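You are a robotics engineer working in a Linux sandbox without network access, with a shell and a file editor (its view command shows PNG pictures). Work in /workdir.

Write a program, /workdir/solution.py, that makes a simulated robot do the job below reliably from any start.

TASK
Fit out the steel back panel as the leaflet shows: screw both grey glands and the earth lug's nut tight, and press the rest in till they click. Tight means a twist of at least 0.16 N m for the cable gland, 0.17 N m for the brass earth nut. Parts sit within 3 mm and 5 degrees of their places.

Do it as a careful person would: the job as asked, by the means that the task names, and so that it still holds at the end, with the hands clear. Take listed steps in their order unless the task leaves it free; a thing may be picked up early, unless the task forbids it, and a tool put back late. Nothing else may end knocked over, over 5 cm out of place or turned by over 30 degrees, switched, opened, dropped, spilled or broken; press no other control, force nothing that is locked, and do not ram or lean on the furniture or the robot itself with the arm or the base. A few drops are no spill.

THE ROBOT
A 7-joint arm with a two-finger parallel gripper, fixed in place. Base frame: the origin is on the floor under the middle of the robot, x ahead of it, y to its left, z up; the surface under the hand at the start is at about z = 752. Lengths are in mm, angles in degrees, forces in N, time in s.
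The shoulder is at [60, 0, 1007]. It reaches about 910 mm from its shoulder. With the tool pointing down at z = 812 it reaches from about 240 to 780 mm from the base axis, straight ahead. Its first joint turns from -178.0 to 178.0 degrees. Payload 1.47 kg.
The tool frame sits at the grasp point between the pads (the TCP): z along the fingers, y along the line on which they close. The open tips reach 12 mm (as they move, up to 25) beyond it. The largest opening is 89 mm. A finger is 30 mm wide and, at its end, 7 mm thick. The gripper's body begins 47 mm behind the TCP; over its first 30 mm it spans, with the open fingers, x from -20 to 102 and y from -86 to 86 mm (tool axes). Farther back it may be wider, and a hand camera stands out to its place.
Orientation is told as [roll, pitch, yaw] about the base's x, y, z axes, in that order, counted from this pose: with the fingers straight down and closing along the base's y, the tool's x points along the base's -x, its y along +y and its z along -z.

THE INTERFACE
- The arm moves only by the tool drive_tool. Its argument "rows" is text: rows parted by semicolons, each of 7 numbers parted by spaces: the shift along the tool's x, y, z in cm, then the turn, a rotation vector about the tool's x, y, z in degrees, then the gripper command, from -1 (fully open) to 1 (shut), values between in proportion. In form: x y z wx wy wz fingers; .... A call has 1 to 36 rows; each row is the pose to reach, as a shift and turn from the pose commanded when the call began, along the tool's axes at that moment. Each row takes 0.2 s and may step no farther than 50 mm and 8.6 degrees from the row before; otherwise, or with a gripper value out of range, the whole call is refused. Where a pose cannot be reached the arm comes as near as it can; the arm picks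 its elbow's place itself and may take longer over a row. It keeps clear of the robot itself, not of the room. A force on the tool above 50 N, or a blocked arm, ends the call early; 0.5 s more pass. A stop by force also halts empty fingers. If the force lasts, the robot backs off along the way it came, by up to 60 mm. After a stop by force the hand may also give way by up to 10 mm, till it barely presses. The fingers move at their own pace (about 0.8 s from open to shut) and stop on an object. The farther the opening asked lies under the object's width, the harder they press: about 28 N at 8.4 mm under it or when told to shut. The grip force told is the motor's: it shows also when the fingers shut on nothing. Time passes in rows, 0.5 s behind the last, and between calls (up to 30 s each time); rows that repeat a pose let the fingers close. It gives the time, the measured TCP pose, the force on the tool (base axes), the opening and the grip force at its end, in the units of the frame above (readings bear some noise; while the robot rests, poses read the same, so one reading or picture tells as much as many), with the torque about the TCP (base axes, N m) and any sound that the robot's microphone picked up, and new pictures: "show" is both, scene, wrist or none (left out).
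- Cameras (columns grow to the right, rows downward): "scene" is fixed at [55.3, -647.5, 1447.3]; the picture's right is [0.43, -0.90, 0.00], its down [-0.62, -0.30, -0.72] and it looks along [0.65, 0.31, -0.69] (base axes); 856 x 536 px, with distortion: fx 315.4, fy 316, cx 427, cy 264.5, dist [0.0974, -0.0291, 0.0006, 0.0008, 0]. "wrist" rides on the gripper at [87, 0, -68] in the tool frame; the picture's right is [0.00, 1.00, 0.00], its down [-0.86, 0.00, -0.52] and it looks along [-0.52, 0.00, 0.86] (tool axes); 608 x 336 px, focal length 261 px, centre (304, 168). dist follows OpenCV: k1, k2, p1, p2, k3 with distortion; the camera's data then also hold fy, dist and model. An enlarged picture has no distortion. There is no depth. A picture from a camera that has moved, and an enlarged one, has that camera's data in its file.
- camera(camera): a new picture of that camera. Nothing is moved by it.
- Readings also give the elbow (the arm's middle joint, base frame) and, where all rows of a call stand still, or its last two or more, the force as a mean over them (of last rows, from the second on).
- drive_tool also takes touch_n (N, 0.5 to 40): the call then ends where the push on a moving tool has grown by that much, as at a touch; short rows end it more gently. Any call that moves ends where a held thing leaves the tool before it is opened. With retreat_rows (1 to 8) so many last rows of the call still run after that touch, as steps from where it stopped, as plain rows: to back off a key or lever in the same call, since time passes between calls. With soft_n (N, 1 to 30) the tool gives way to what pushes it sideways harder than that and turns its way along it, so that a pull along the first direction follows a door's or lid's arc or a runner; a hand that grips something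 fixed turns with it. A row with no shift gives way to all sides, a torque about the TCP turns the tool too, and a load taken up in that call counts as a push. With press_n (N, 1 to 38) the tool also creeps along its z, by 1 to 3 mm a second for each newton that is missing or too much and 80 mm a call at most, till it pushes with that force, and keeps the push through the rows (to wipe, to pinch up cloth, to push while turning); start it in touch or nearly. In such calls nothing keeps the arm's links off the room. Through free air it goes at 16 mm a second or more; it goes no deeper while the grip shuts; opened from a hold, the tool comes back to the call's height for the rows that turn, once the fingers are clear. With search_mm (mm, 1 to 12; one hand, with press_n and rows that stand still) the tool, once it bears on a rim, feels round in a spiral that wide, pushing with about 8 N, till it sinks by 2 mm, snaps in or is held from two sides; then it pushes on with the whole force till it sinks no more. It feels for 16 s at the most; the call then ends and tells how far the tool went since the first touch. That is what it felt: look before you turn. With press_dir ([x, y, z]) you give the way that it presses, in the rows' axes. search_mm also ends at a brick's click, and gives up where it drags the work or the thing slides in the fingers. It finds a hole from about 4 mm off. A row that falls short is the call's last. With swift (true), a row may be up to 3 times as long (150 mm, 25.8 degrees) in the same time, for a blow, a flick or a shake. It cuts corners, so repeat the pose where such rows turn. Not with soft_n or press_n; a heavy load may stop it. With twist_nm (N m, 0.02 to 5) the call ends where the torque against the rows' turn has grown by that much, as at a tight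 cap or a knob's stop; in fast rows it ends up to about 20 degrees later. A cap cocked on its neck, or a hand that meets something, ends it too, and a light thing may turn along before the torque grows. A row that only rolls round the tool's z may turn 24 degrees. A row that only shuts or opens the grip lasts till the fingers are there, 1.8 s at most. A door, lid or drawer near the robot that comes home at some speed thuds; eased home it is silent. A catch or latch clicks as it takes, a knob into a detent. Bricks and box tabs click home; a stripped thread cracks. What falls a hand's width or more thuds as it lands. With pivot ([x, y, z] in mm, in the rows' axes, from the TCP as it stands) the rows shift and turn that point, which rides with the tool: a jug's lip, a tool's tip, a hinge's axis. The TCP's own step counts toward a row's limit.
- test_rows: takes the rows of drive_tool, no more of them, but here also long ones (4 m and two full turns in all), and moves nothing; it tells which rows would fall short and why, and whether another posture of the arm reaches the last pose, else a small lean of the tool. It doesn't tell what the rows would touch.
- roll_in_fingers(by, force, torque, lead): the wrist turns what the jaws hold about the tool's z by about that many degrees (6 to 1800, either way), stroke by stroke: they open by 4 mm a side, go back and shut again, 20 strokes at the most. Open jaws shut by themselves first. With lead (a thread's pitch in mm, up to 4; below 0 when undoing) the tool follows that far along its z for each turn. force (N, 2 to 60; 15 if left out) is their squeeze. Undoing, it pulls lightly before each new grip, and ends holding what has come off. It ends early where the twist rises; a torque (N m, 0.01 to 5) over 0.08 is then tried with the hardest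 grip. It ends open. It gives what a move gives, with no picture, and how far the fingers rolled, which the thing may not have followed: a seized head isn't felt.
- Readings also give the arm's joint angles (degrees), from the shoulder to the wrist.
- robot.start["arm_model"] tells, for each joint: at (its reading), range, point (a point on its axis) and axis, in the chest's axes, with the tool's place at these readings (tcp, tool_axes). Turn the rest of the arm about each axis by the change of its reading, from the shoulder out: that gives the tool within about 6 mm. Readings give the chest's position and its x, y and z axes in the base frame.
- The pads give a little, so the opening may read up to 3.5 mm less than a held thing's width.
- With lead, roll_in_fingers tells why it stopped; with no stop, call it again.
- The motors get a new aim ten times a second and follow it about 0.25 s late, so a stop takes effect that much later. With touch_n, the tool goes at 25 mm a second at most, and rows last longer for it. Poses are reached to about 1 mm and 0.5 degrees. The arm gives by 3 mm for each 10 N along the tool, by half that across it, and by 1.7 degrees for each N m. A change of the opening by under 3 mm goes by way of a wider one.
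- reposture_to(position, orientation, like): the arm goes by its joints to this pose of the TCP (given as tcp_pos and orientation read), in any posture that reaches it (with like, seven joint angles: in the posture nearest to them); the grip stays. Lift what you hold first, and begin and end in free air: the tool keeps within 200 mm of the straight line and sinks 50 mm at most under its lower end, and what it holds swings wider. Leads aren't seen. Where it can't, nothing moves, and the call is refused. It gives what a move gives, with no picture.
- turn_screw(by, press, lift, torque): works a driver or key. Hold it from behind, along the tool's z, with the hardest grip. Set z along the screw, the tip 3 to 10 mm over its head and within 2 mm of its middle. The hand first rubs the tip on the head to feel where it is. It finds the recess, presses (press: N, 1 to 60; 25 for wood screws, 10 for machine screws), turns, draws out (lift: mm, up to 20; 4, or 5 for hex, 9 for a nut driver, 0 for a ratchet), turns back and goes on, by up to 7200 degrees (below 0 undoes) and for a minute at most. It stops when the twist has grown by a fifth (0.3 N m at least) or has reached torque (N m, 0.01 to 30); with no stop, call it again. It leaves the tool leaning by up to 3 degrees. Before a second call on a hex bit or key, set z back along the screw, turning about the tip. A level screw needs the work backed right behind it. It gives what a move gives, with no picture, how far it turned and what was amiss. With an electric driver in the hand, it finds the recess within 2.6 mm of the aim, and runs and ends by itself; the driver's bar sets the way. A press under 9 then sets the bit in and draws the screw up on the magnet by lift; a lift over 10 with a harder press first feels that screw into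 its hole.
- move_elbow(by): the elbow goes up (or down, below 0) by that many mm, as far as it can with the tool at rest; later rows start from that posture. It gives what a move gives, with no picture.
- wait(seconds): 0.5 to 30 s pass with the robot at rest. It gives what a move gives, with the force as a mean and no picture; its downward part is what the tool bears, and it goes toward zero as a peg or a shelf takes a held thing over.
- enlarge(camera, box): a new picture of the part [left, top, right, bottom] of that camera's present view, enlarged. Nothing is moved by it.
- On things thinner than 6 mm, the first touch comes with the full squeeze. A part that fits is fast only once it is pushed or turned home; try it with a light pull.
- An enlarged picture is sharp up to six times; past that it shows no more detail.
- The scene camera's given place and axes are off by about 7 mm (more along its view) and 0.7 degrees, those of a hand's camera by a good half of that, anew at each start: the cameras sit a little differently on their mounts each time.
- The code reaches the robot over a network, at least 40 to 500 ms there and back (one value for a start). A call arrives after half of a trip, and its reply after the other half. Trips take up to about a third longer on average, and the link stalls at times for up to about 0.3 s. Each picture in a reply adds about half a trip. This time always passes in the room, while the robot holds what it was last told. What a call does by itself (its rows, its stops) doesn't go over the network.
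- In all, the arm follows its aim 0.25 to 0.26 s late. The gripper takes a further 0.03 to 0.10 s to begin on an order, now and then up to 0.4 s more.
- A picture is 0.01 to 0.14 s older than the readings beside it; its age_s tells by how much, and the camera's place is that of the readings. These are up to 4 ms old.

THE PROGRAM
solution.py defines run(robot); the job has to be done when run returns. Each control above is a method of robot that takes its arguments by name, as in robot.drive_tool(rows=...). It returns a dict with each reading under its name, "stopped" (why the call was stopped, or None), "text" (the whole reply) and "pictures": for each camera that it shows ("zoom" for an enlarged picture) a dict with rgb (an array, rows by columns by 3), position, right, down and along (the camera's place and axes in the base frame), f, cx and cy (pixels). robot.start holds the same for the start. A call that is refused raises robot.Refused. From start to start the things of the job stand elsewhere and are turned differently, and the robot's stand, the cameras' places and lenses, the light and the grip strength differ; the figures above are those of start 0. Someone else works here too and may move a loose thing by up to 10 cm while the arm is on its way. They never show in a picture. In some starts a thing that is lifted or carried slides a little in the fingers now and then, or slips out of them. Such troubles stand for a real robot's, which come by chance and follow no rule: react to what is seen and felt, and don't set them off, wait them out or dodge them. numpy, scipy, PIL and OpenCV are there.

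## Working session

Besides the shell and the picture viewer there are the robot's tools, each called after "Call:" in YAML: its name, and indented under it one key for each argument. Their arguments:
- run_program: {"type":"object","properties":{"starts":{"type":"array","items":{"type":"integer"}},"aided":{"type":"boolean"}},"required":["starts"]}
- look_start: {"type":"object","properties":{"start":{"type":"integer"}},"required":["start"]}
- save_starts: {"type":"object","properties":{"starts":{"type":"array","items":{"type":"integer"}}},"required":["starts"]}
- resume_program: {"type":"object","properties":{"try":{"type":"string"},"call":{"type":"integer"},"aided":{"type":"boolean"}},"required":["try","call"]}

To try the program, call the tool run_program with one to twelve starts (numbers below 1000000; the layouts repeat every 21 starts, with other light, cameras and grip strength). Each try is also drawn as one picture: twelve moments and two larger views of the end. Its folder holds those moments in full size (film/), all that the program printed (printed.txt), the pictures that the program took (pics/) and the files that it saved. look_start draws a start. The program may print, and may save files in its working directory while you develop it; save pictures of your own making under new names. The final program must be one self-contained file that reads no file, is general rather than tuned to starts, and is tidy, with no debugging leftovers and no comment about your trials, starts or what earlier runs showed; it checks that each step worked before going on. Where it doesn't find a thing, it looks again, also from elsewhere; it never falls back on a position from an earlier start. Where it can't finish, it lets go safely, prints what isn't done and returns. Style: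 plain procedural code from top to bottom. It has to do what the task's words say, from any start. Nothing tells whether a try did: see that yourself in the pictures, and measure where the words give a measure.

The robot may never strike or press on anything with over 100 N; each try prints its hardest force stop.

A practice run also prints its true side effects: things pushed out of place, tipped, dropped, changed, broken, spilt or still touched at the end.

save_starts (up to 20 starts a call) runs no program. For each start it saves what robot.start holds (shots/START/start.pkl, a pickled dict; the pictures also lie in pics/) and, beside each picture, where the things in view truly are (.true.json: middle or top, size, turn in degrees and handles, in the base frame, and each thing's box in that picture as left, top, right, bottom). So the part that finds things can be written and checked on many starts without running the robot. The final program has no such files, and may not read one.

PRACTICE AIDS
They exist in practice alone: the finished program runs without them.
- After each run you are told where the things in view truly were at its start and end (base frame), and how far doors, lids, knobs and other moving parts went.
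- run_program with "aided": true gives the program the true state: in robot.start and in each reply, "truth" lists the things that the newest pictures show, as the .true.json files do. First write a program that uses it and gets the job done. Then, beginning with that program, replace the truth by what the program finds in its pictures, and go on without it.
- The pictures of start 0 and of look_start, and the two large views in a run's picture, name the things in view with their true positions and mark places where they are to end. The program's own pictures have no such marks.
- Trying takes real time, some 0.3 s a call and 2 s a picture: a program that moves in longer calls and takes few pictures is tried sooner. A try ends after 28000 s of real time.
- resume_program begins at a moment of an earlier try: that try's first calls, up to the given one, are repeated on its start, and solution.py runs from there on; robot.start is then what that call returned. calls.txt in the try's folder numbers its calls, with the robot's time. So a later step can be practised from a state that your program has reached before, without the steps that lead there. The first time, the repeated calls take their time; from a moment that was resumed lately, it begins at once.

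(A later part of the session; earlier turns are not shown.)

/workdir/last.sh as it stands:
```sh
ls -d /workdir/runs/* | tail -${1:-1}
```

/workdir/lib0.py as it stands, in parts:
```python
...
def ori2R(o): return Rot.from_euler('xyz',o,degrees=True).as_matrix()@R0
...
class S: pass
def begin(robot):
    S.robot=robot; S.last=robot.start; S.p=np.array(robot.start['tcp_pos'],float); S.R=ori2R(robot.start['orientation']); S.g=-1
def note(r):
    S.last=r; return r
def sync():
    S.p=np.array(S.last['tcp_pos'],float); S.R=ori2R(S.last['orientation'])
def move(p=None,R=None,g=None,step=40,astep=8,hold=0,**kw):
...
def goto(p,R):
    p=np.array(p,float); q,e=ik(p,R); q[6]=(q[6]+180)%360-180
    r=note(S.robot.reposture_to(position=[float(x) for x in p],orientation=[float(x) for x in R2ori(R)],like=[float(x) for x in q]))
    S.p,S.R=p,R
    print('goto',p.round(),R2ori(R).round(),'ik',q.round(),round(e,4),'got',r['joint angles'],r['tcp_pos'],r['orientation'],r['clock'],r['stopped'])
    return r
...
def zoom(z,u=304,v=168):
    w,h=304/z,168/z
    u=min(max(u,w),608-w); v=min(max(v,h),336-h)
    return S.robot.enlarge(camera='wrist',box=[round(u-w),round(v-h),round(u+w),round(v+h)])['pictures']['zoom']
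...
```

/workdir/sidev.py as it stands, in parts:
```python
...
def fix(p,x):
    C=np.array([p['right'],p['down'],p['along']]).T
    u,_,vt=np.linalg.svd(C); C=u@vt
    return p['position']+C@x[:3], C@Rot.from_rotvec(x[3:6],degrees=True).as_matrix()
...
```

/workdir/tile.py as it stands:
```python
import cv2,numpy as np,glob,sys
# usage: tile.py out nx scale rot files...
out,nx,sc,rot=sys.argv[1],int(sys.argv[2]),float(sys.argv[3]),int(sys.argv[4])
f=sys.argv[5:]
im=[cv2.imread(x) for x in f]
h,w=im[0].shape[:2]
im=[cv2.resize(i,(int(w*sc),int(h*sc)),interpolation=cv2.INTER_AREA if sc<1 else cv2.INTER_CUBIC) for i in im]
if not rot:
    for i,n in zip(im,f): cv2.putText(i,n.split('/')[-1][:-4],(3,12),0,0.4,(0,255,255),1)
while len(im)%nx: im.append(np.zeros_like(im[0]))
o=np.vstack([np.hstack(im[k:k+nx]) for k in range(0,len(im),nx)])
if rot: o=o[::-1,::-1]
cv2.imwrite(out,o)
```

Call:
run_program:
  starts: [0]
  aided: true

```text
start 0: the program ran to its end; ended at 50 s after 34 calls; force stops 2, the hardest at 50 N; side effects: none; picture: runs/008_start0/film.png
truly, at the start (base frame, mm): earth lug middle [570.0, -83.0, 767.0], turned -90.0 degrees; rubber buffer middle [574.0, 610.0, 750.0], turned -172.0 degrees; rubber buffer middle [295.0, 516.0, 750.0], turned -77.0 degrees; rubber buffer middle [656.0, 485.0, 750.0], turned 167.0 degrees; rubber buffer middle [298.0, 567.0, 750.0], turned 2.0 degrees; stepped grommet middle [614.0, 308.0, 755.0], turned -106.0 degrees; stepped grommet middle [456.0, 647.0, 752.0], turned 127.0 degrees; stepped grommet middle [472.0, 421.0, 764.0], turned -169.0 degrees; cable clip middle [315.0, 159.0, 751.0], turned 51.0 degrees; cable clip middle [316.0, -185.0, 751.0], turned 45.0 degrees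; cable clip middle [613.0, -109.0, 751.0], turned -1.0 degrees; vent grille middle [298.0, 337.0, 748.0], turned -64.0 degrees; green signal lamp middle [301.0, -16.0, 754.0], turned -25.0 degrees; red signal lamp middle [611.0, 97.0, 754.0], turned -141.0 degrees; cable gland middle [617.0, -156.0, 758.0], turned -99.0 degrees; cable gland middle [769.0, -112.0, 758.0], turned -24.0 degrees
truly, at the end (base frame, mm): earth lug middle [570.0, -83.0, 767.0], turned -90.0 degrees; rubber buffer middle [295.0, 516.0, 750.0], turned -77.0 degrees; rubber buffer middle [656.0, 485.0, 750.0], turned 167.0 degrees; rubber buffer middle [298.0, 567.0, 750.0], turned 2.0 degrees; stepped grommet middle [614.0, 308.0, 755.0], turned -106.0 degrees; cable clip middle [315.0, 159.0, 751.0], turned 51.0 degrees; cable clip middle [316.0, -185.0, 751.0], turned 45.0 degrees; cable clip middle [613.0, -109.0, 751.0], turned -1.0 degrees; vent grille middle [298.0, 337.0, 748.0], turned -64.0 degrees; green signal lamp middle [301.0, -16.0, 754.0], turned -25.0 degrees; red signal lamp middle [611.0, 97.0, 754.0], turned -141.0 degrees; cable gland middle [617.0, -156.0, 758.0], turned -99.0 degrees; cable gland middle [769.0, -112.0, 758.0], turned -24.0 degrees; brass earth nut middle [452.0, -138.0, 765.0], turned 58.0 degrees
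 15. -32.   0. 165.  -0.  47.  95.] 0.0 got [16.0, -31.9, -1.2, 164.8, -0.7, 47.0, 95.7] [320.0, 69.5, 860.4] [0.0, -0.1, 99.7] 5.4 None
STOP stopped in row 1: the force on the tool changed by as much as was asked; the commanded pose now lies on the row's line, as far along as the tool got
-1 89.5 [326.1, 71.6, 778.3] [-0.2, -0.5, 1.4] 11.1
    89.5 [326.0, 71.6, 778.4] [-1.2, -0.4, 2.0]
STOP stopped in row 1: the force on the tool changed by as much as was asked; the commanded pose now lies on the row's line, as far along as the tool got
-0.5 67.1 [319.5, 69.9, 771.8] [0.5, 0.5, 0.4] 18.0
    67.1 [319.6, 69.9, 771.9] [-0.2, -0.6, 1.1]
STOP stopped in row 1: the force on the tool changed by as much as was asked; the commanded pose now lies on the row's line, as far along as the tool got
0 44.9 [319.2, 70.4, 763.5] [1.5, 0.6, 0.1] 25.1
    44.9 [319.2, 70.4, 763.5] [0.8, -0.2, 0.9]
STOP stopped in row 1: the force on the tool changed by as much as was asked; the commanded pose now lies on the row's line, as far along as the tool got
0.3 30.7 [319.2, 70.7, 764.9] [-1.8, 0.2, -0.2] 32.0
    30.7 [319.2, 70.7, 764.9] [-0.8, -0.7, -0.2]
STOP stopped in row 1: the force on the tool passed its limit at 50 N (the readings are from after the stop); the commanded pose is now the measured one
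0.6 17.8 [320.8, 70.2, 765.4] [-0.4, -0.5, 1.9] 38.9
    17.8 [320.9, 70.3, 765.4] [0.5, 0.4, 0.4]
STOP stopped in row 1: the force on the tool passed its limit at 50 N (the readings are from after the stop); the commanded pose is now the measured one
1 0.0 [319.0, 70.7, 764.4] [0.3, -0.1, 0.4] 45.8
    0.0 [319.2, 70.8, 764.4] [0.1, 0.4, 1.0]
clock: 47.3
tcp_pos: [319.2, 70.8, 764.4]
orientation: [0.2, 0.0, 100.1]
ft_force: [0.1, 0.4, 1.0]
mean force: [0.25, -0.12, 1.23]
moment: [-0.01, -0.01, -0.02]
opening: 0.0
grip_force: 0.0
joint angles: [13.5, -10.1, 2.1, 169.4, 1.1, 20.9, 94.4]
elbow: [60.4, 4.9, 1303.6]
chest position: [0.0, -0.1, 1007.0]
chest axes: [[1.0, 0.0, 0.0], [0.0, 1.0, 0.0], [0.0, 0.0, 1.0]]
stops so far: 2, the hardest at 50 N
clock: 48.4
tcp_pos: [320.5, 68.9, 799.9]
orientation: [-0.2, -0.1, 100.1]
ft_force: [0.1, 0.3, -0.3]
moment: [0.01, 0.0, 0.02]
opening: 0.0
grip_force: 0.0
joint angles: [13.3, -19.8, 1.8, 168.9, 1.4, 30.7, 93.7]
elbow: [10.6, -10.6, 1299.7]
joints allow a turn about the tool's z of: [120.0, -310.0]
chest position: [0.0, -0.1, 1007.0]
chest axes: [[1.0, 0.0, 0.0], [0.0, 1.0, 0.0], [0.0, 0.0, 1.0]]
stops so far: 2, the hardest at 50 N
```

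```bash
cd /workdir; R=$(sh last.sh); python3 tile.py viz/a.png 3 1 0 $(ls $R/pics/*wrist.png | tail -6)  $(ls $R/pics/*zoom.png | head -6)
```

```text
(no output)
```

View /workdir/viz/a.png

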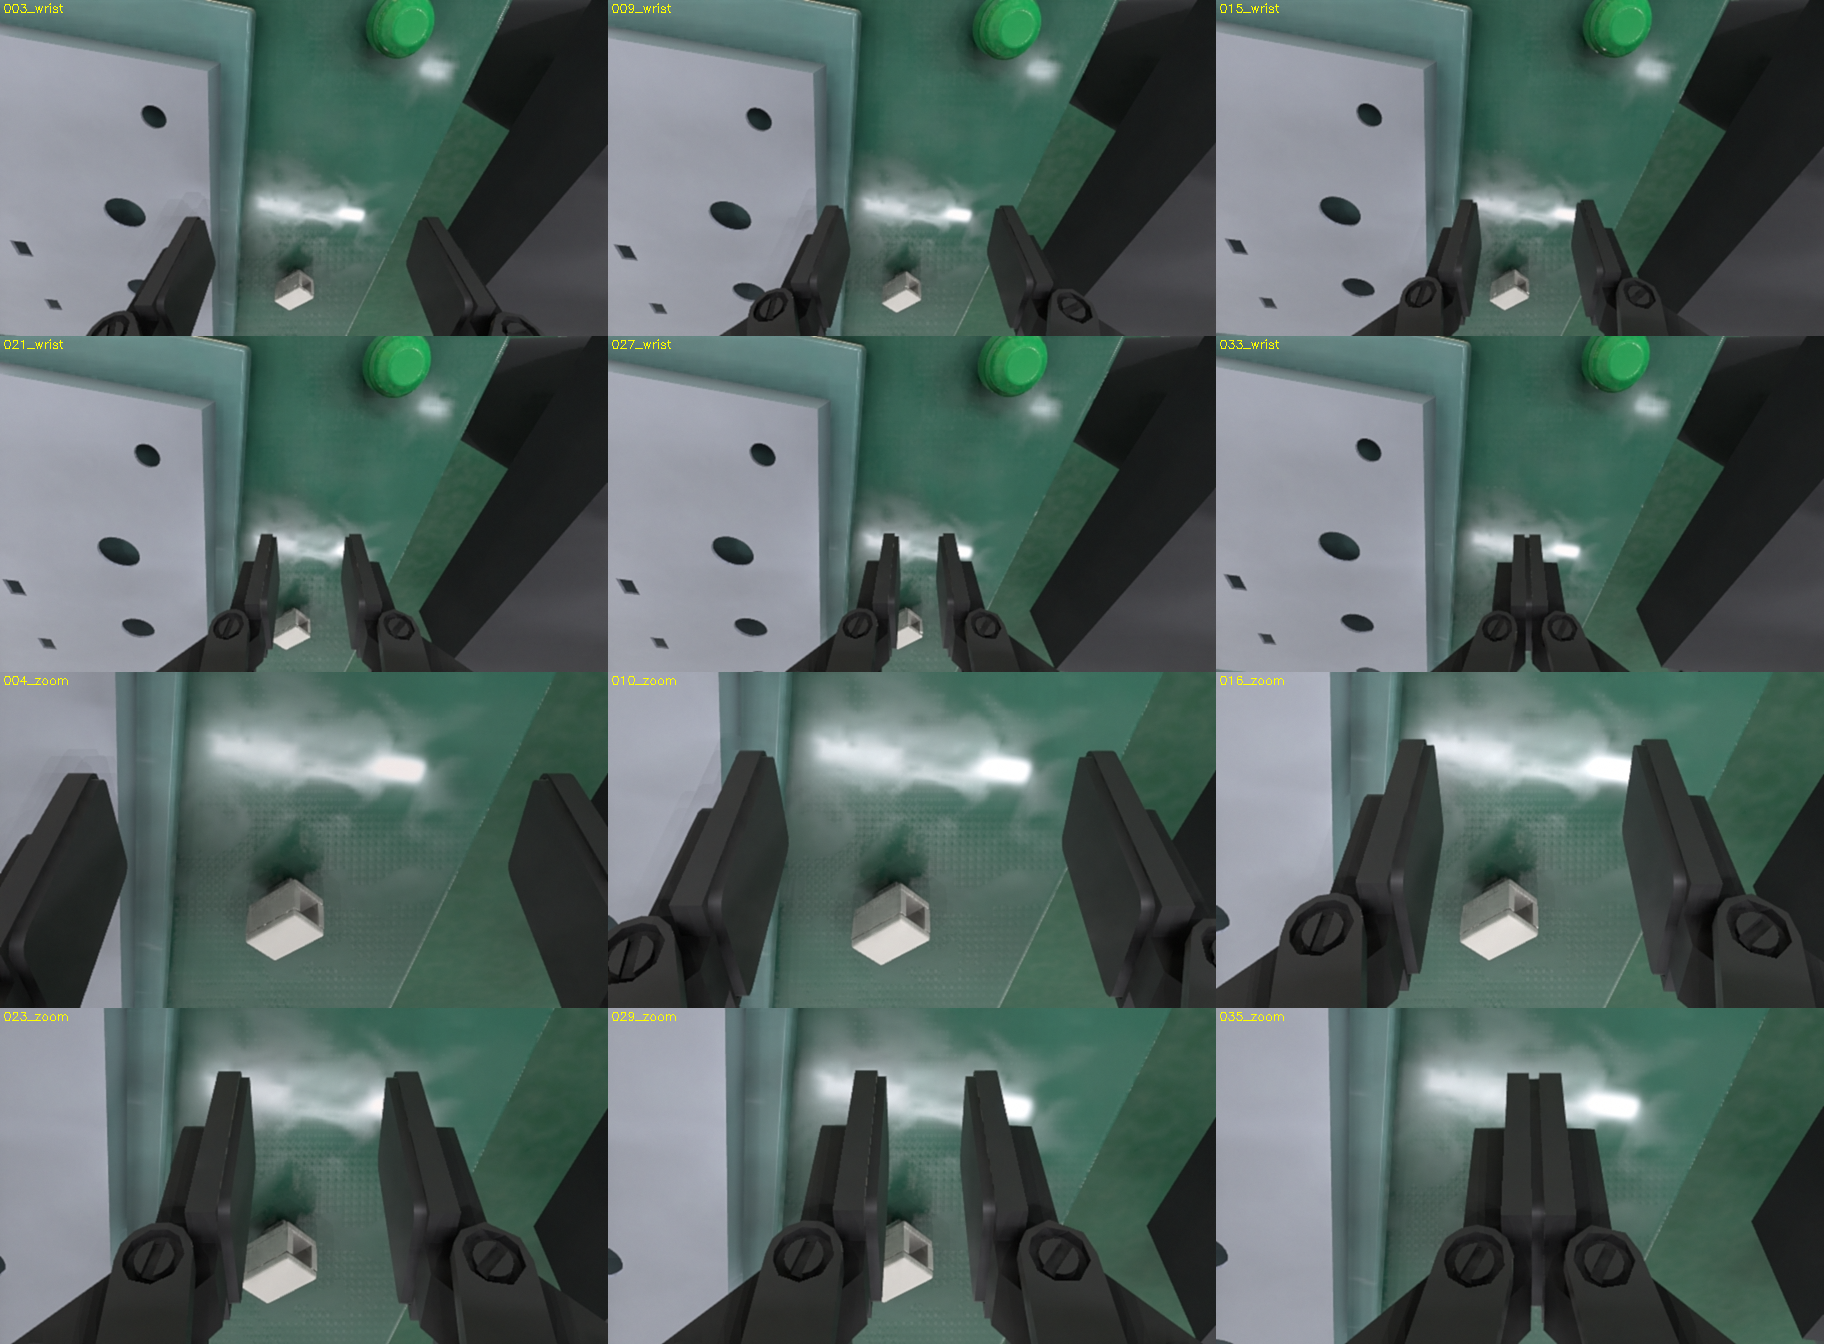

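```bash
cd /workdir
cat >> lib0.py <<'E'
def ext(w): return 25.3-55.4+np.sqrt(55.4**2-(w/2-8.5)**2)
def gw(w): return 1-2*w/89
def brief(tag,r):
    t=[l for l in r['text'].split('\n') if l.split(':')[0] not in ('clock','tcp_pos','orientation','ft_force','moment','opening','grip_force','joint angles','elbow','chest position','chest axes',"joints allow a turn about the tool's z of",'mean force','truth')]
    print(tag,r['clock'],r['tcp_pos'],r['orientation'],r['ft_force'],r['moment'],r['opening'],r['grip_force'],t)
def still(n,**kw):
    r=note(S.robot.drive_tool(rows='; '.join([f'0 0 0 0 0 0 {S.g:.3f}']*n),**kw)); return r
def hole(u,v): return np.array([475+v,200-u,770.])
def rel(yaw,p):
    az=np.degrees(np.arctan2(p[1],p[0]-60))
    return yaw if abs((yaw-az)%360-180)<=90 else yaw+180
E
cat > e1.py <<'E'
def job(name,p,yaw,w,tipz,under,H,hyaw,F):
    R=ori2R([0,0,yaw]); z=740+tipz+ext(w)
    goto([p[0],p[1],900],R)
    move([p[0],p[1],z],g=gw(w+16),hold=2)
    brief(name+' grip',move(g=1,hold=2))
    move([p[0],p[1],880])
    R=ori2R([0,0,hyaw])
    zs=770+tipz-under+ext(w)
    goto([H[0],H[1],880],R); zoom(3,304,232)
    brief(' above',move([H[0],H[1],zs+under+1.5],hold=2)); print('  seat z',zs)
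    for f in F:
        brief(' press %d'%f,still(5,press_n=f,search_mm=4) if f==F[0] else still(10,press_n=f))
    zoom(3,304,232)
    sync()
    brief(' pull',move(S.p+[0,0,3],step=1,hold=3))
    brief(' back',move(S.p-[0,0,2],step=1,hold=1))
    brief(' open',move(g=gw(w+14),hold=2))
    move(S.p+[0,0,90])
def run(robot):
    begin(robot)
    job('clip',[315,159],51+90,16,9.5,7.3,hole(20,0),90,(10,20,30,38))
    job('lamp',[301,-16],180,23,11.5,9.3,hole(40,62),180,(10,20,30,38))
    job('buf',[295,516],200,26,9.5,7.7,hole(-168,-83),180,(10,20,30,38))
    job('grom',[456,647],230,30,8,6.3,hole(-65,-62),270,(10,20,30,38))
    job('grille',[298,337],116+90-90,54,9,7,hole(-60,50),90,(10,))
E
sed -i "s/job('clip',\[315,159\],51+90/job('clip',[315,159],51+180/; /job('grille'/d" e1.py
cat lib0.py e1.py > solution.py
```

```text
(no output)
```

Call:
run_program:
  starts: [0]
  aided: true

```text
start 0: the program crashed; ended at 106 s after 49 calls; force stops 0; side effects: none; picture: runs/009_start0/film.png
truly, at the start (base frame, mm): earth lug middle [570.0, -83.0, 767.0], turned -90.0 degrees; rubber buffer middle [574.0, 610.0, 750.0], turned -172.0 degrees; rubber buffer middle [295.0, 516.0, 750.0], turned -77.0 degrees; rubber buffer middle [656.0, 485.0, 750.0], turned 167.0 degrees; rubber buffer middle [298.0, 567.0, 750.0], turned 2.0 degrees; stepped grommet middle [614.0, 308.0, 755.0], turned -106.0 degrees; stepped grommet middle [456.0, 647.0, 752.0], turned 127.0 degrees; stepped grommet middle [472.0, 421.0, 764.0], turned -169.0 degrees; cable clip middle [315.0, 159.0, 751.0], turned 51.0 degrees; cable clip middle [316.0, -185.0, 751.0], turned 45.0 degrees; cable clip middle [613.0, -109.0, 751.0], turned -1.0 degrees; vent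 grille middle [298.0, 337.0, 748.0], turned -64.0 degrees; green signal lamp middle [301.0, -16.0, 754.0], turned -25.0 degrees; red signal lamp middle [611.0, 97.0, 754.0], turned -141.0 degrees; cable gland middle [617.0, -156.0, 758.0], turned -99.0 degrees; cable gland middle [769.0, -112.0, 758.0], turned -24.0 degrees
truly, at the end (base frame, mm): earth lug middle [570.0, -83.0, 767.0], turned -90.0 degrees; rubber buffer middle [574.0, 610.0, 750.0], turned -172.0 degrees; rubber buffer middle [392.0, 368.0, 772.0], turned -98.0 degrees; rubber buffer middle [656.0, 485.0, 750.0], turned 167.0 degrees; rubber buffer middle [298.0, 567.0, 750.0], turned 2.0 degrees; stepped grommet middle [614.0, 308.0, 755.0], turned -106.0 degrees; stepped grommet middle [456.0, 647.0, 752.0], turned 127.0 degrees; stepped grommet middle [472.0, 421.0, 764.0], turned -169.0 degrees; cable clip middle [475.0, 180.0, 774.0], turned -90.0 degrees; cable clip middle [316.0, -185.0, 751.0], turned 45.0 degrees; cable clip middle [613.0, -109.0, 751.0], turned -1.0 degrees; vent grille middle [298.0, 337.0, 748.0], turned -64.0 degrees; green signal lamp middle [537.0, 160.0, 774.0], turned -25.0 degrees; red signal lamp middle [611.0, 97.0, 754.0], turned -141.0 degrees; cable gland middle [617.0, -156.0, 758.0], turned -99.0 degrees; cable gland middle [769.0, -112.0, 758.0], turned -24.0 degrees
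.5, -0.1, 58.4, 45.7] [296.3, 515.6, 900.0] [0.1, 0.2, -160.2] 73.8 None
buf grip 78.8 [294.7, 515.5, 773.6] [0.1, 0.3, -160.2] [0.4, -0.1, -0.6] [-0.01, 0.01, -0.02] 26.2 27.9 []
goto [392. 368. 880.] [  0.   0. 180.] ik [ 48.  11.   0. 119.  -0.  50.  48.] 0.0 got [47.8, 10.6, 0.1, 119.0, -0.3, 50.2, 48.3] [392.1, 367.5, 879.7] [0.0, 0.2, 179.8] 82.1 None
 above 84.7 [391.7, 368.3, 807.3] [0.0, 0.2, 179.9] [-0.1, 0.8, 0.7] [-0.02, -0.02, 0.02] 26.2 28.2 []
  seat z 796.9169358077754
 press 10 87.9 [391.7, 367.8, 795.1] [-0.1, 0.0, -179.9] [0.1, -0.6, 0.8] [-0.03, 0.04, 0.0] 25.1 27.7 ['the tool went since the first touch: [-0.1, -0.5, -0.5]', 'stopped in row 5: it sank and bears again, or is held from two sides; the commanded pose is now the measured one']
 press 20 90.9 [391.8, 367.9, 795.0] [-0.1, 0.0, -180.0] [-6.0, -7.1, 19.2] [-0.21, 0.15, 0.0] 25.1 27.9 ['heard: snap']
 press 30 93.8 [391.9, 367.9, 795.0] [-0.1, 0.0, -179.9] [-10.7, -10.7, 27.3] [-0.31, 0.22, 0.01] 25.1 27.5 []
 press 38 96.8 [391.9, 368.0, 795.0] [0.0, 0.0, -179.9] [-12.9, -14.3, 38.2] [-0.42, 0.32, 0.01] 25.1 28.2 []
 pull 99.5 [391.9, 368.0, 795.0] [0.0, 0.0, -179.9] [-10.4, -10.0, 30.4] [-0.38, 0.24, -0.02] 25.1 27.9 []
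 back 101.1 [391.9, 368.0, 795.0] [0.0, 0.0, -179.9] [-11.9, -12.6, 33.9] [-0.38, 0.28, -0.02] 25.1 28.3 []
 open 104.0 [392.0, 368.0, 795.1] [-0.1, 0.0, -179.9] [0.1, 0.2, 0.2] [-0.01, -0.03, -0.01] 39.6 0.1 []
Traceback (most recent call last):
  File "solution.py", line 108, in run
    job('grom',[456,647],230,30,8,6.3,hole(-65,-62),270,(10,20,30,38))
    ~~~^^^^^^^^^^^^^^^^^^^^^^^^^^^^^^^^^^^^^^^^^^^^^^^^^^^^^^^^^^^^^^^
  File "solution.py", line 87, in job
    goto([p[0],p[1],900],R)
    ~~~~^^^^^^^^^^^^^^^^^^^
  File "solution.py", line 54, in goto
    r=note(S.robot.reposture_to(position=[float(x) for x in p],orientation=[float(x) for x in R2ori(R)],like=[float(x) for x in q]))
           ~~~~~~~~~~~~~~~~~~~~^^^^^^^^^^^^^^^^^^^^^^^^^^^^^^^^^^^^^^^^^^^^^^^^^^^^^^^^^^^^^^^^^^^^^^^^^^^^^^^^^^^^^^^^^^^^^^^^^^^^
Refused: it found no way there; nothing moved
```

```bash
cd /workdir; R=$(sh last.sh); cat $R/printed.txt; python3 tile.py viz/a.png 2 1 0 $R/pics/*zoom.png
```

```text
goto [315. 159. 900.] [   0.    0. -129.] ik [ 32. -29.   0. 156.  -0.  53. -19.] 0.0 got [31.2, -29.1, 0.6, 155.7, 0.5, 53.4, -19.3] [314.8, 158.6, 900.0] [-0.2, 0.0, -129.3] 3.1 None
clip grip 7.3 [315.4, 160.0, 775.4] [0.0, 0.2, -129.1] [-0.6, -0.3, 0.3] [-0.01, -0.01, 0.02] 16.0 27.7 []
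goto [475. 180. 880.] [ 0.  0. 90.] ik [ 23.   3.   0. 128.  -0.  48. 113.] 0.0 got [21.5, 3.4, 1.9, 128.2, 0.0, 48.5, 113.2] [475.5, 180.0, 879.9] [0.1, -0.1, 90.2] 12.7 None
 above 15.4 [475.8, 180.5, 804.5] [0.1, 0.0, 90.3] [0.0, -0.9, 0.2] [-0.04, -0.01, 0.01] 16.0 28.4 []
  seat z 797.4977436363613
 press 10 18.7 [475.1, 179.1, 798.5] [0.2, 0.0, 90.1] [1.0, -1.1, 0.7] [-0.01, 0.0, 0.06] 16.0 27.8 ['the tool went since the first touch: [-1.1, -1.1, -5.1]', 'heard: snap', 'stopped in row 5: it sank and bears again, or is held from two sides; the commanded pose is now the measured one']
 press 20 21.7 [475.2, 179.1, 798.4] [0.2, 0.0, 90.1] [-9.1, -3.9, 19.7] [-0.11, 0.16, 0.09] 16.0 27.9 []
 press 30 24.6 [475.3, 179.9, 796.2] [0.2, 0.0, 90.1] [-12.9, -6.4, 30.0] [-0.14, 0.31, 0.02] 16.0 28.0 []
 press 38 27.6 [475.3, 179.8, 796.0] [0.2, 0.0, 90.0] [-16.8, -8.2, 37.7] [-0.18, 0.43, 0.02] 16.0 27.9 []
 pull 30.4 [475.3, 179.8, 796.0] [0.2, 0.0, 90.1] [-13.6, -6.3, 31.2] [-0.2, 0.37, 0.08] 16.0 27.8 []
 back 32.0 [475.3, 179.7, 795.9] [0.2, 0.0, 90.2] [-15.0, -7.3, 34.9] [-0.14, 0.3, 0.14] 16.0 28.6 []
 open 34.9 [475.2, 179.7, 796.0] [0.1, 0.0, 90.2] [-0.2, -0.1, -1.0] [-0.01, -0.03, -0.04] 30.5 0.0 []
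goto [301. -16. 900.] [  0.   0. 180.] ik [ -4. -45.   0. 165.  -0.  60.  -4.] 0.0 got [-3.6, -45.1, -0.2, 165.1, -0.1, 59.9, -3.6] [300.8, -16.0, 900.1] [0.0, 0.1, 179.9] 39.9 None
lamp grip 44.0 [302.0, -15.9, 777.9] [0.0, 0.1, 179.9] [-1.7, 0.2, -0.1] [-0.02, -0.01, 0.0] 22.9 27.4 []
goto [537. 160. 880.] [  0.   0. 180.] ik [ 19.  12.   0. 117.  -0.  51.  19.] 0.0 got [14.7, 12.1, 4.1, 117.0, -1.1, 50.8, 19.5] [537.3, 160.9, 879.7] [0.0, 0.1, 179.9] 47.9 None
 above 50.4 [538.0, 160.3, 806.3] [0.1, 0.2, 179.9] [2.6, -1.1, 2.0] [-0.05, -0.07, 0.01] 22.9 28.2 []
  seat z 797.4187129279054
 press 10 53.4 [537.9, 160.1, 797.6] [0.2, 0.1, -179.9] [1.6, 0.0, 1.0] [-0.02, -0.03, 0.01] 22.9 28.3 ['the tool went since the first touch: [-0.3, -0.2, -7.8]', 'heard: snap', 'stopped in row 5: it sank and bears again, or is held from two sides; the commanded pose is now the measured one']
 press 20 56.3 [538.1, 160.1, 797.3] [0.2, 0.1, -179.9] [-8.7, -3.4, 20.6] [-0.1, 0.26, 0.02] 22.9 27.4 []
 press 30 59.3 [539.1, 160.0, 795.2] [0.0, 0.1, -179.9] [-12.8, -4.7, 30.9] [-0.01, 0.46, 0.0] 22.9 27.9 []
 press 38 62.3 [539.2, 160.0, 795.2] [0.0, 0.1, -179.9] [-15.5, -6.2, 36.4] [-0.05, 0.5, 0.03] 22.9 28.0 []
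 pull 65.2 [539.2, 160.0, 795.2] [0.0, 0.1, -179.9] [-13.2, -4.8, 34.3] [-0.03, 0.45, 0.0] 22.9 28.2 []
 back 66.7 [539.2, 160.0, 795.2] [0.0, 0.1, -179.9] [-14.6, -5.4, 35.5] [-0.05, 0.52, 0.02] 22.9 28.1 []
 open 69.5 [539.3, 160.1, 795.2] [0.0, 0.0, -179.9] [-0.5, 0.4, -0.3] [-0.01, 0.0, 0.03] 36.5 0.1 ['heard: pop']
goto [295. 516. 900.] [   0.    0. -160.] ik [66. 22.  0. 99. -0. 59. 46.] 0.0 got [65.8, 21.9, -0.4, 99.5, -0.1, 58.4, 45.7] [296.3, 515.6, 900.0] [0.1, 0.2, -160.2] 73.8 None
buf grip 78.8 [294.7, 515.5, 773.6] [0.1, 0.3, -160.2] [0.4, -0.1, -0.6] [-0.01, 0.01, -0.02] 26.2 27.9 []
goto [392. 368. 880.] [  0.   0. 180.] ik [ 48.  11.   0. 119.  -0.  50.  48.] 0.0 got [47.8, 10.6, 0.1, 119.0, -0.3, 50.2, 48.3] [392.1, 367.5, 879.7] [0.0, 0.2, 179.8] 82.1 None
 above 84.7 [391.7, 368.3, 807.3] [0.0, 0.2, 179.9] [-0.1, 0.8, 0.7] [-0.02, -0.02, 0.02] 26.2 28.2 []
  seat z 796.9169358077754
 press 10 87.9 [391.7, 367.8, 795.1] [-0.1, 0.0, -179.9] [0.1, -0.6, 0.8] [-0.03, 0.04, 0.0] 25.1 27.7 ['the tool went since the first touch: [-0.1, -0.5, -0.5]', 'stopped in row 5: it sank and bears again, or is held from two sides; the commanded pose is now the measured one']
 press 20 90.9 [391.8, 367.9, 795.0] [-0.1, 0.0, -180.0] [-6.0, -7.1, 19.2] [-0.21, 0.15, 0.0] 25.1 27.9 ['heard: snap']
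 press 30 93.8 [391.9, 367.9, 795.0] [-0.1, 0.0, -179.9] [-10.7, -10.7, 27.3] [-0.31, 0.22, 0.01] 25.1 27.5 []
 press 38 96.8 [391.9, 368.0, 795.0] [0.0, 0.0, -179.9] [-12.9, -14.3, 38.2] [-0.42, 0.32, 0.01] 25.1 28.2 []
 pull 99.5 [391.9, 368.0, 795.0] [0.0, 0.0, -179.9] [-10.4, -10.0, 30.4] [-0.38, 0.24, -0.02] 25.1 27.9 []
 back 101.1 [391.9, 368.0, 795.0] [0.0, 0.0, -179.9] [-11.9, -12.6, 33.9] [-0.38, 0.28, -0.02] 25.1 28.3 []
 open 104.0 [392.0, 368.0, 795.1] [-0.1, 0.0, -179.9] [0.1, 0.2, 0.2] [-0.01, -0.03, -0.01] 39.6 0.1 []
Traceback (most recent call last):
  File "solution.py", line 108, in run
    job('grom',[456,647],230,30,8,6.3,hole(-65,-62),270,(10,20,30,38))
    ~~~^^^^^^^^^^^^^^^^^^^^^^^^^^^^^^^^^^^^^^^^^^^^^^^^^^^^^^^^^^^^^^^
  File "solution.py", line 87, in job
    goto([p[0],p[1],900],R)
    ~~~~^^^^^^^^^^^^^^^^^^^
  File "solution.py", line 54, in goto
    r=note(S.robot.reposture_to(position=[float(x) for x in p],orientation=[float(x) for x in R2ori(R)],like=[float(x) for x in q]))
           ~~~~~~~~~~~~~~~~~~~~^^^^^^^^^^^^^^^^^^^^^^^^^^^^^^^^^^^^^^^^^^^^^^^^^^^^^^^^^^^^^^^^^^^^^^^^^^^^^^^^^^^^^^^^^^^^^^^^^^^^
Refused: it found no way there; nothing moved
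```

View /workdir/viz/a.png

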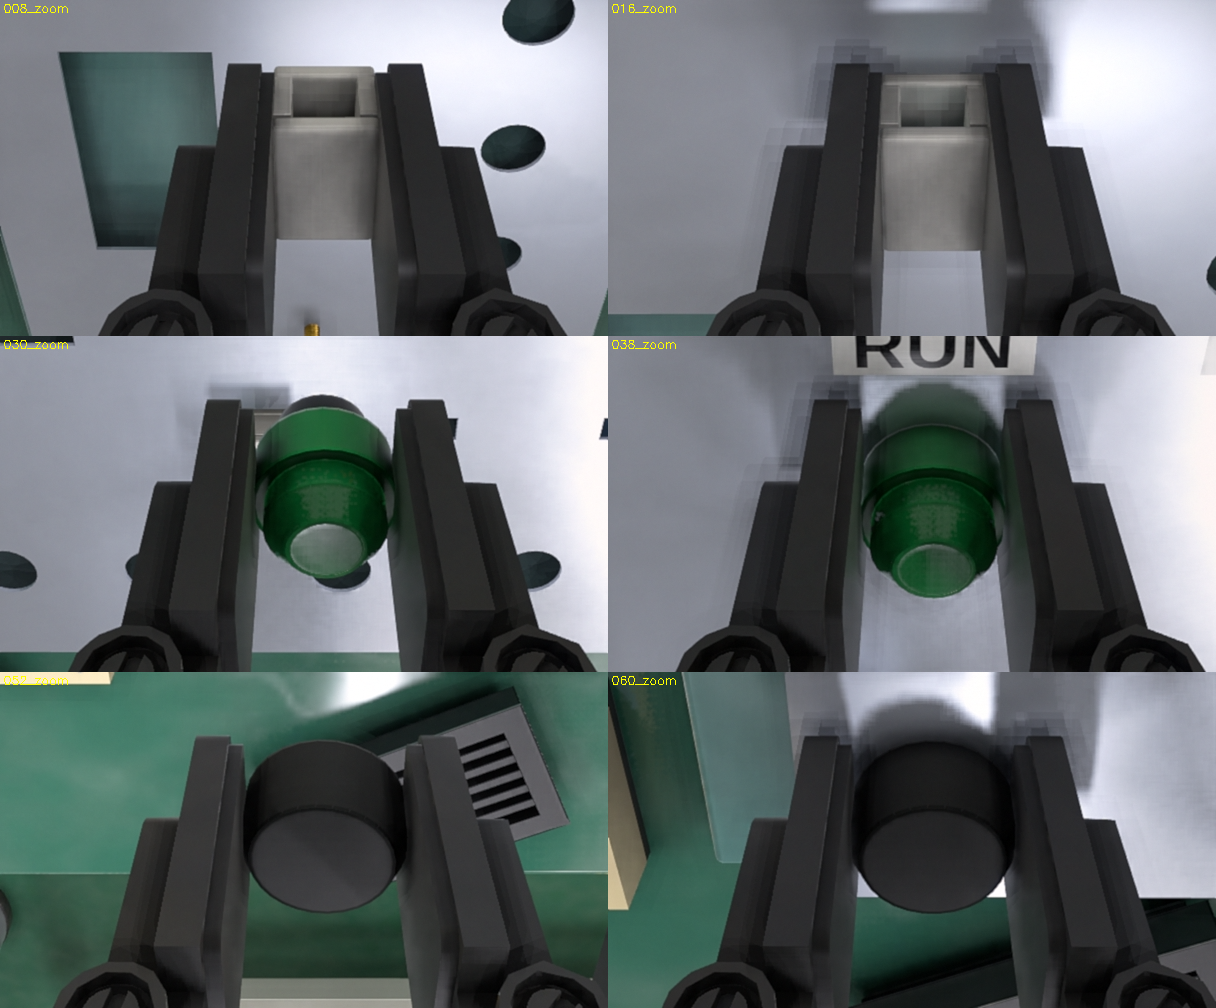

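```bash
cd /workdir
cat > ortho.py <<'E'
import pickle,cv2,numpy as np,sys
from sidev import fix
D=pickle.load(open('runs/005_start0/cal.pkl','rb')); x=np.load('cal0.npy')
def ortho(p,z,u0,u1,v0,v1,s):
    o,C=fix(p,x)
    u,v=np.meshgrid((np.arange((u1-u0)*s)+.5)/s+u0,v1-(np.arange((v1-v0)*s)+.5)/s)
    P=np.stack([475+v,199.9-u,u*0+z],-1); q=(P-o)@C
    im=cv2.remap(p['rgb'][...,::-1].copy(),(p['cx']-.5+p['f']*q[...,0]/q[...,2]).astype('f'),(p['cy']-.5+p['f']*q[...,1]/q[...,2]).astype('f'),cv2.INTER_CUBIC)
    for a in range(u0//10*10,u1,10):
        for b in range(v0//10*10,v1,10): cv2.circle(im,(int((a-u0)*s),int((v1-b)*s)),2 if a%50==0 and b%50==0 else 1,(0,0,255),-1)
    for a in range(u0//50*50,u1,50): cv2.putText(im,str(a),(int((a-u0)*s),12),0,0.5,(0,255,255))
    for b in range(v0//50*50,v1,50): cv2.putText(im,str(b),(0,int((v1-b)*s)),0,0.5,(0,255,255))
    return im
cv2.imwrite('viz/a.png',np.hstack([ortho(D[3][2],770,-240,20,-130,130,5),ortho(D[2][2],770,130,240,-130,130,5)]))
E
python3 ortho.py
```

```text
(no output)
```

View /workdir/viz/a.png

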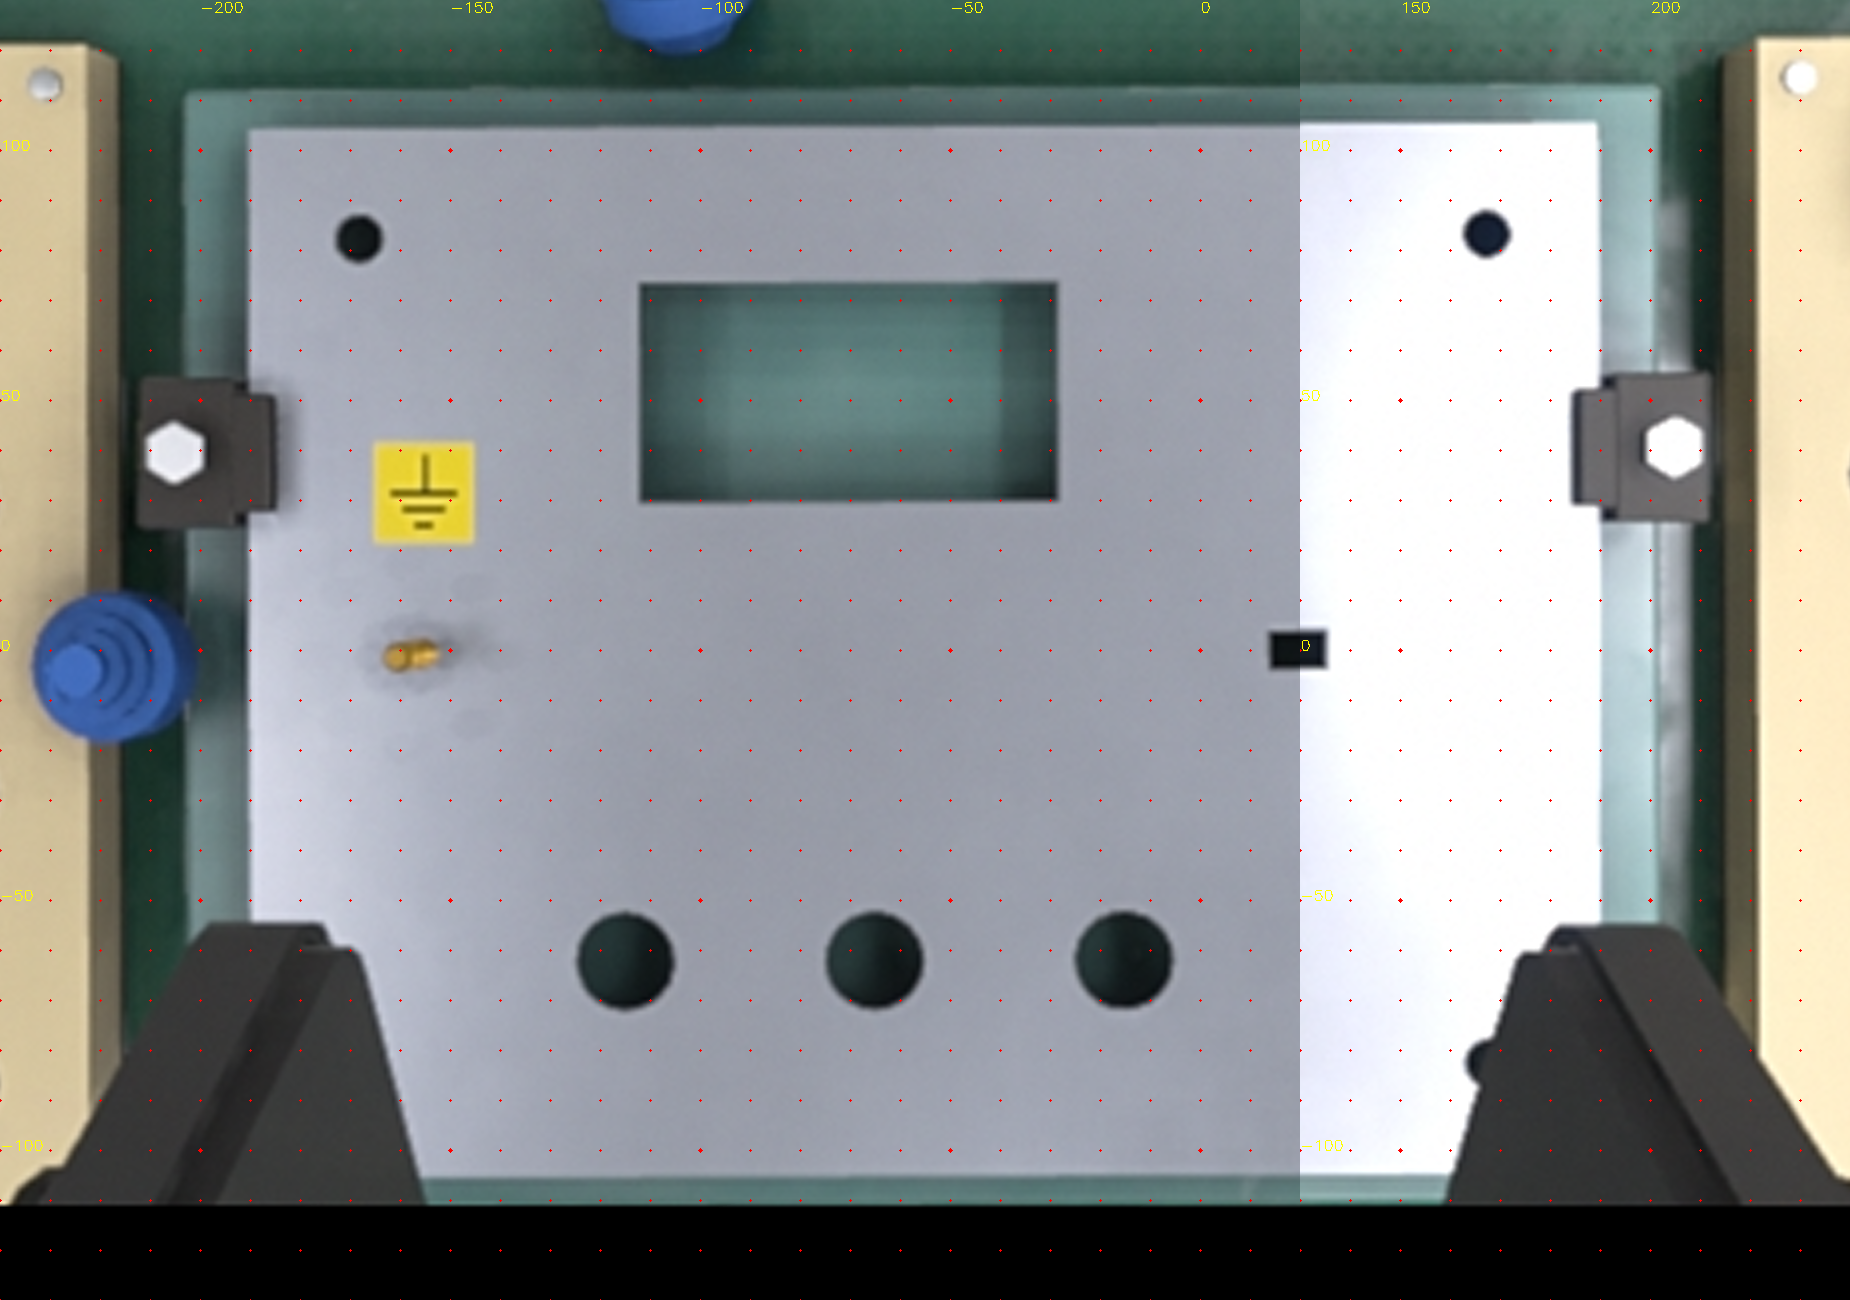

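```bash
cd /workdir
cat >> lib0.py <<'E'
def exact(p,R=None,n=2):
    p=np.array(p,float); r=move(p,R,hold=2)
    for i in range(n):
        e=p-r['tcp_pos']
        if np.abs(e).max()<0.25: break
        r=move(S.p+e,hold=2)
    return r
def tr(r,name):
    print('   truth',[(t['centre'],t['yaw'],t['tilt']) for t in r.get('truth',[]) if name in t['name']])
def pick(p,yaw,w,z,extra=16):
    R=ori2R([0,0,yaw])
    goto([p[0],p[1],880],R)
    move([p[0],p[1],z+ext(w)+40],g=gw(w+extra),hold=2)
    exact([p[0],p[1],z+ext(w)])
    brief(' grip',move(g=1,hold=2))
    move([p[0],p[1],880])
E
cat > e1.py <<'E'
def run(robot):
    begin(robot)
    pick([617,-156],201,25,758)
    H=hole(112,-62)
    goto([H[0],H[1],880],ori2R([0,0,180])); zoom(3,304,232)
    z=770+18+ext(25)
    brief('above',exact([H[0],H[1],z+1.5])); print('rim z',z)
    brief('search',still(5,press_n=6,search_mm=3)); zoom(3,304,232)
    for k in range(3):
        r=note(robot.roll_in_fingers(by=1200,force=15,torque=0.22,lead=1.5)); brief('roll',r); print(r['text'])
        tr(robot.camera(camera='wrist'),'gland')
        if 'twist' in str(r['stopped']): break
    sync(); S.g=gw(45); move(hold=2); move(S.p+[0,0,90])
    pick([298,337],116+90+0-90,54,749.5)
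    H=hole(-70,52)
    goto([H[0],H[1],880],ori2R([0,0,90])); zoom(2,304,232)
    z=770+9.5+ext(54)
    brief('above',exact([H[0],H[1],z+1.5])); print('rim z',z)
    brief('search',still(5,press_n=20,search_mm=3)); zoom(2,304,232)
    sync(); brief('open',move(g=gw(70),hold=2)); tr(move(S.p+[0,0,90],show='wrist'),'grille')
    pick([570,-83-10],90,11,764.2,20)
    H=hole(-155+24.5,0)
    goto([H[0],H[1],880],ori2R([0,0,270])); zoom(3,304,232)
    goto([H[0],H[1],880],ori2R([0,0,90])); zoom(3,304,232)
E
cat lib0.py e1.py > solution.py
```

```text
(no output)
```

Call:
run_program:
  starts: [0]
  aided: true

```text
start 0: the program ran to its end; ended at 183 s after 47 calls; force stops 0; side effects: bp lug is still touched; picture: runs/010_start0/film.png
truly, at the start (base frame, mm): earth lug middle [570.0, -83.0, 767.0], turned -90.0 degrees; rubber buffer middle [574.0, 610.0, 750.0], turned -172.0 degrees; rubber buffer middle [295.0, 516.0, 750.0], turned -77.0 degrees; rubber buffer middle [656.0, 485.0, 750.0], turned 167.0 degrees; rubber buffer middle [298.0, 567.0, 750.0], turned 2.0 degrees; stepped grommet middle [614.0, 308.0, 755.0], turned -106.0 degrees; stepped grommet middle [456.0, 647.0, 752.0], turned 127.0 degrees; stepped grommet middle [472.0, 421.0, 764.0], turned -169.0 degrees; cable clip middle [315.0, 159.0, 751.0], turned 51.0 degrees; cable clip middle [316.0, -185.0, 751.0], turned 45.0 degrees; cable clip middle [613.0, -109.0, 751.0], turned -1.0 degrees; vent grille middle [298.0, 337.0, 748.0], turned -64.0 degrees; green signal lamp middle [301.0, -16.0, 754.0], turned -25.0 degrees; red signal lamp middle [611.0, 97.0, 754.0], turned -141.0 degrees; cable gland middle [617.0, -156.0, 758.0], turned -99.0 degrees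; cable gland middle [769.0, -112.0, 758.0], turned -24.0 degrees
truly, at the end (base frame, mm): earth lug middle [475.0, 340.0, 858.0], turned -90.0 degrees; rubber buffer middle [295.0, 516.0, 750.0], turned -77.0 degrees; rubber buffer middle [656.0, 485.0, 750.0], turned 167.0 degrees; rubber buffer middle [298.0, 567.0, 750.0], turned 2.0 degrees; stepped grommet middle [614.0, 308.0, 755.0], turned -106.0 degrees; stepped grommet middle [456.0, 647.0, 752.0], turned 127.0 degrees; stepped grommet middle [472.0, 421.0, 764.0], turned -169.0 degrees; cable clip middle [315.0, 159.0, 751.0], turned 51.0 degrees; cable clip middle [316.0, -185.0, 751.0], turned 45.0 degrees; cable clip middle [613.0, -109.0, 751.0], turned -1.0 degrees; vent grille middle [527.0, 270.0, 772.0], turned -90.0 degrees; green signal lamp middle [301.0, -16.0, 754.0], turned -25.0 degrees; red signal lamp middle [611.0, 97.0, 754.0], turned -141.0 degrees; cable gland middle [413.0, 88.0, 780.0], turned -128.0 degrees; cable gland middle [769.0, -112.0, 758.0], turned -24.0 degrees; brass earth nut middle [452.0, -138.0, 765.0], turned 58.0 degrees

strokes: 7
   truth [([413.0, 88.0, 780.0], -80.0, 0), ([769.0, -112.0, 758.0], -24.0, 0)]
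roll 125.1 [412.6, 87.4, 806.5] [0.1, 0.4, -127.2] [0.0, 0.0, -0.2] [0.02, -0.05, 0.02] 38.1 0.1 ['fingers rolled: 41.0', 'strokes: 2', 'stopped: the twist at the wrist rose to the torque asked for']
clock: 125.1
tcp_pos: [412.6, 87.4, 806.5]
orientation: [0.1, 0.4, -127.2]
ft_force: [0.0, 0.0, -0.2]
mean force: [0.21, -0.06, -0.06]
moment: [0.02, -0.05, 0.02]
opening: 38.1
grip_force: 0.1
joint angles: [9.6, -2.7, 4.3, 150.7, 0.7, 31.7, -39.5]
elbow: [97.0, 10.0, 1301.9]
chest position: [0.0, -0.1, 1007.0]
chest axes: [[1.0, 0.0, 0.0], [0.0, 1.0, 0.0], [0.0, 0.0, 1.0]]
fingers rolled: 41.0
strokes: 2
stopped: the twist at the wrist rose to the torque asked for
   truth [([413.0, 88.0, 780.0], -128.0, 0), ([769.0, -112.0, 758.0], -24.0, 0)]
goto [298. 337. 880.] [  0.   0. 116.] ik [ 55.  -4.   0. 137.  -0.  47. 119.] 0.0 got [43.9, -3.9, 10.8, 136.8, 1.2, 46.9, 117.9] [298.0, 337.1, 879.7] [-0.1, -0.2, 115.9] 133.4 None
 grip 141.7 [297.9, 337.6, 772.0] [0.0, 0.0, 116.0] [-0.3, -0.4, 0.1] [-0.01, 0.02, 0.0] 53.9 27.9 []
goto [527. 270. 880.] [ 0.  0. 90.] ik [ 30.  18.   0. 108.  -0.  53. 120.] 0.0 got [29.9, 18.4, 0.2, 108.2, 0.0, 53.6, 119.9] [526.0, 270.1, 879.7] [0.2, 0.0, 90.1] 145.7 None
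above 152.1 [527.0, 270.6, 803.0] [0.2, 0.0, 90.1] [0.3, -0.5, -0.5] [0.0, -0.01, -0.01] 53.9 28.2 []
rim z 801.6198238219931
search 154.8 [526.8, 270.7, 794.7] [0.1, 0.1, 90.1] [0.9, -0.2, 0.4] [0.0, 0.01, 0.03] 53.9 27.7 ['the tool went since the first touch: [0.2, 0.3, -0.8]', 'heard: snap', 'stopped in row 5: it sank and bears again, or is held from two sides; the commanded pose is now the measured one']
open 157.2 [526.8, 270.7, 794.7] [0.1, 0.1, 90.1] [0.9, 0.2, 0.7] [-0.01, 0.03, 0.02] 70.2 0.1 []
   truth [([527.0, 270.0, 772.0], -90.0, 0)]
goto [570. -93. 880.] [ 0.  0. 90.] ik [-10.  15.   0. 113.  -0.  52.  80.] 0.0 got [-8.7, 14.9, -1.5, 113.2, 0.3, 52.1, 79.6] [570.6, -92.1, 879.8] [0.1, 0.1, 90.1] 161.8 None
 grip 171.2 [569.7, -92.9, 789.9] [0.1, 0.1, 90.1] [0.3, 0.0, 2.4] [0.04, 0.04, -0.01] 12.1 28.2 []
goto [475. 330. 880.] [  0.   0. -90.] ik [ 39.  17.   0. 110.  -0.  53. -51.] 0.0 got [37.9, 16.7, 0.7, 110.6, -0.2, 52.6, -51.2] [474.6, 330.4, 879.9] [0.1, 0.0, -90.1] 176.5 None
goto [475. 330. 880.] [ 0.  0. 90.] ik [ 39.  17.   0. 110.  -0.  53. 129.] 0.0 got [40.1, 16.7, -1.7, 110.6, 0.6, 52.6, 128.2] [474.9, 330.5, 879.8] [-0.1, -0.1, 89.9] 181.9 None
```

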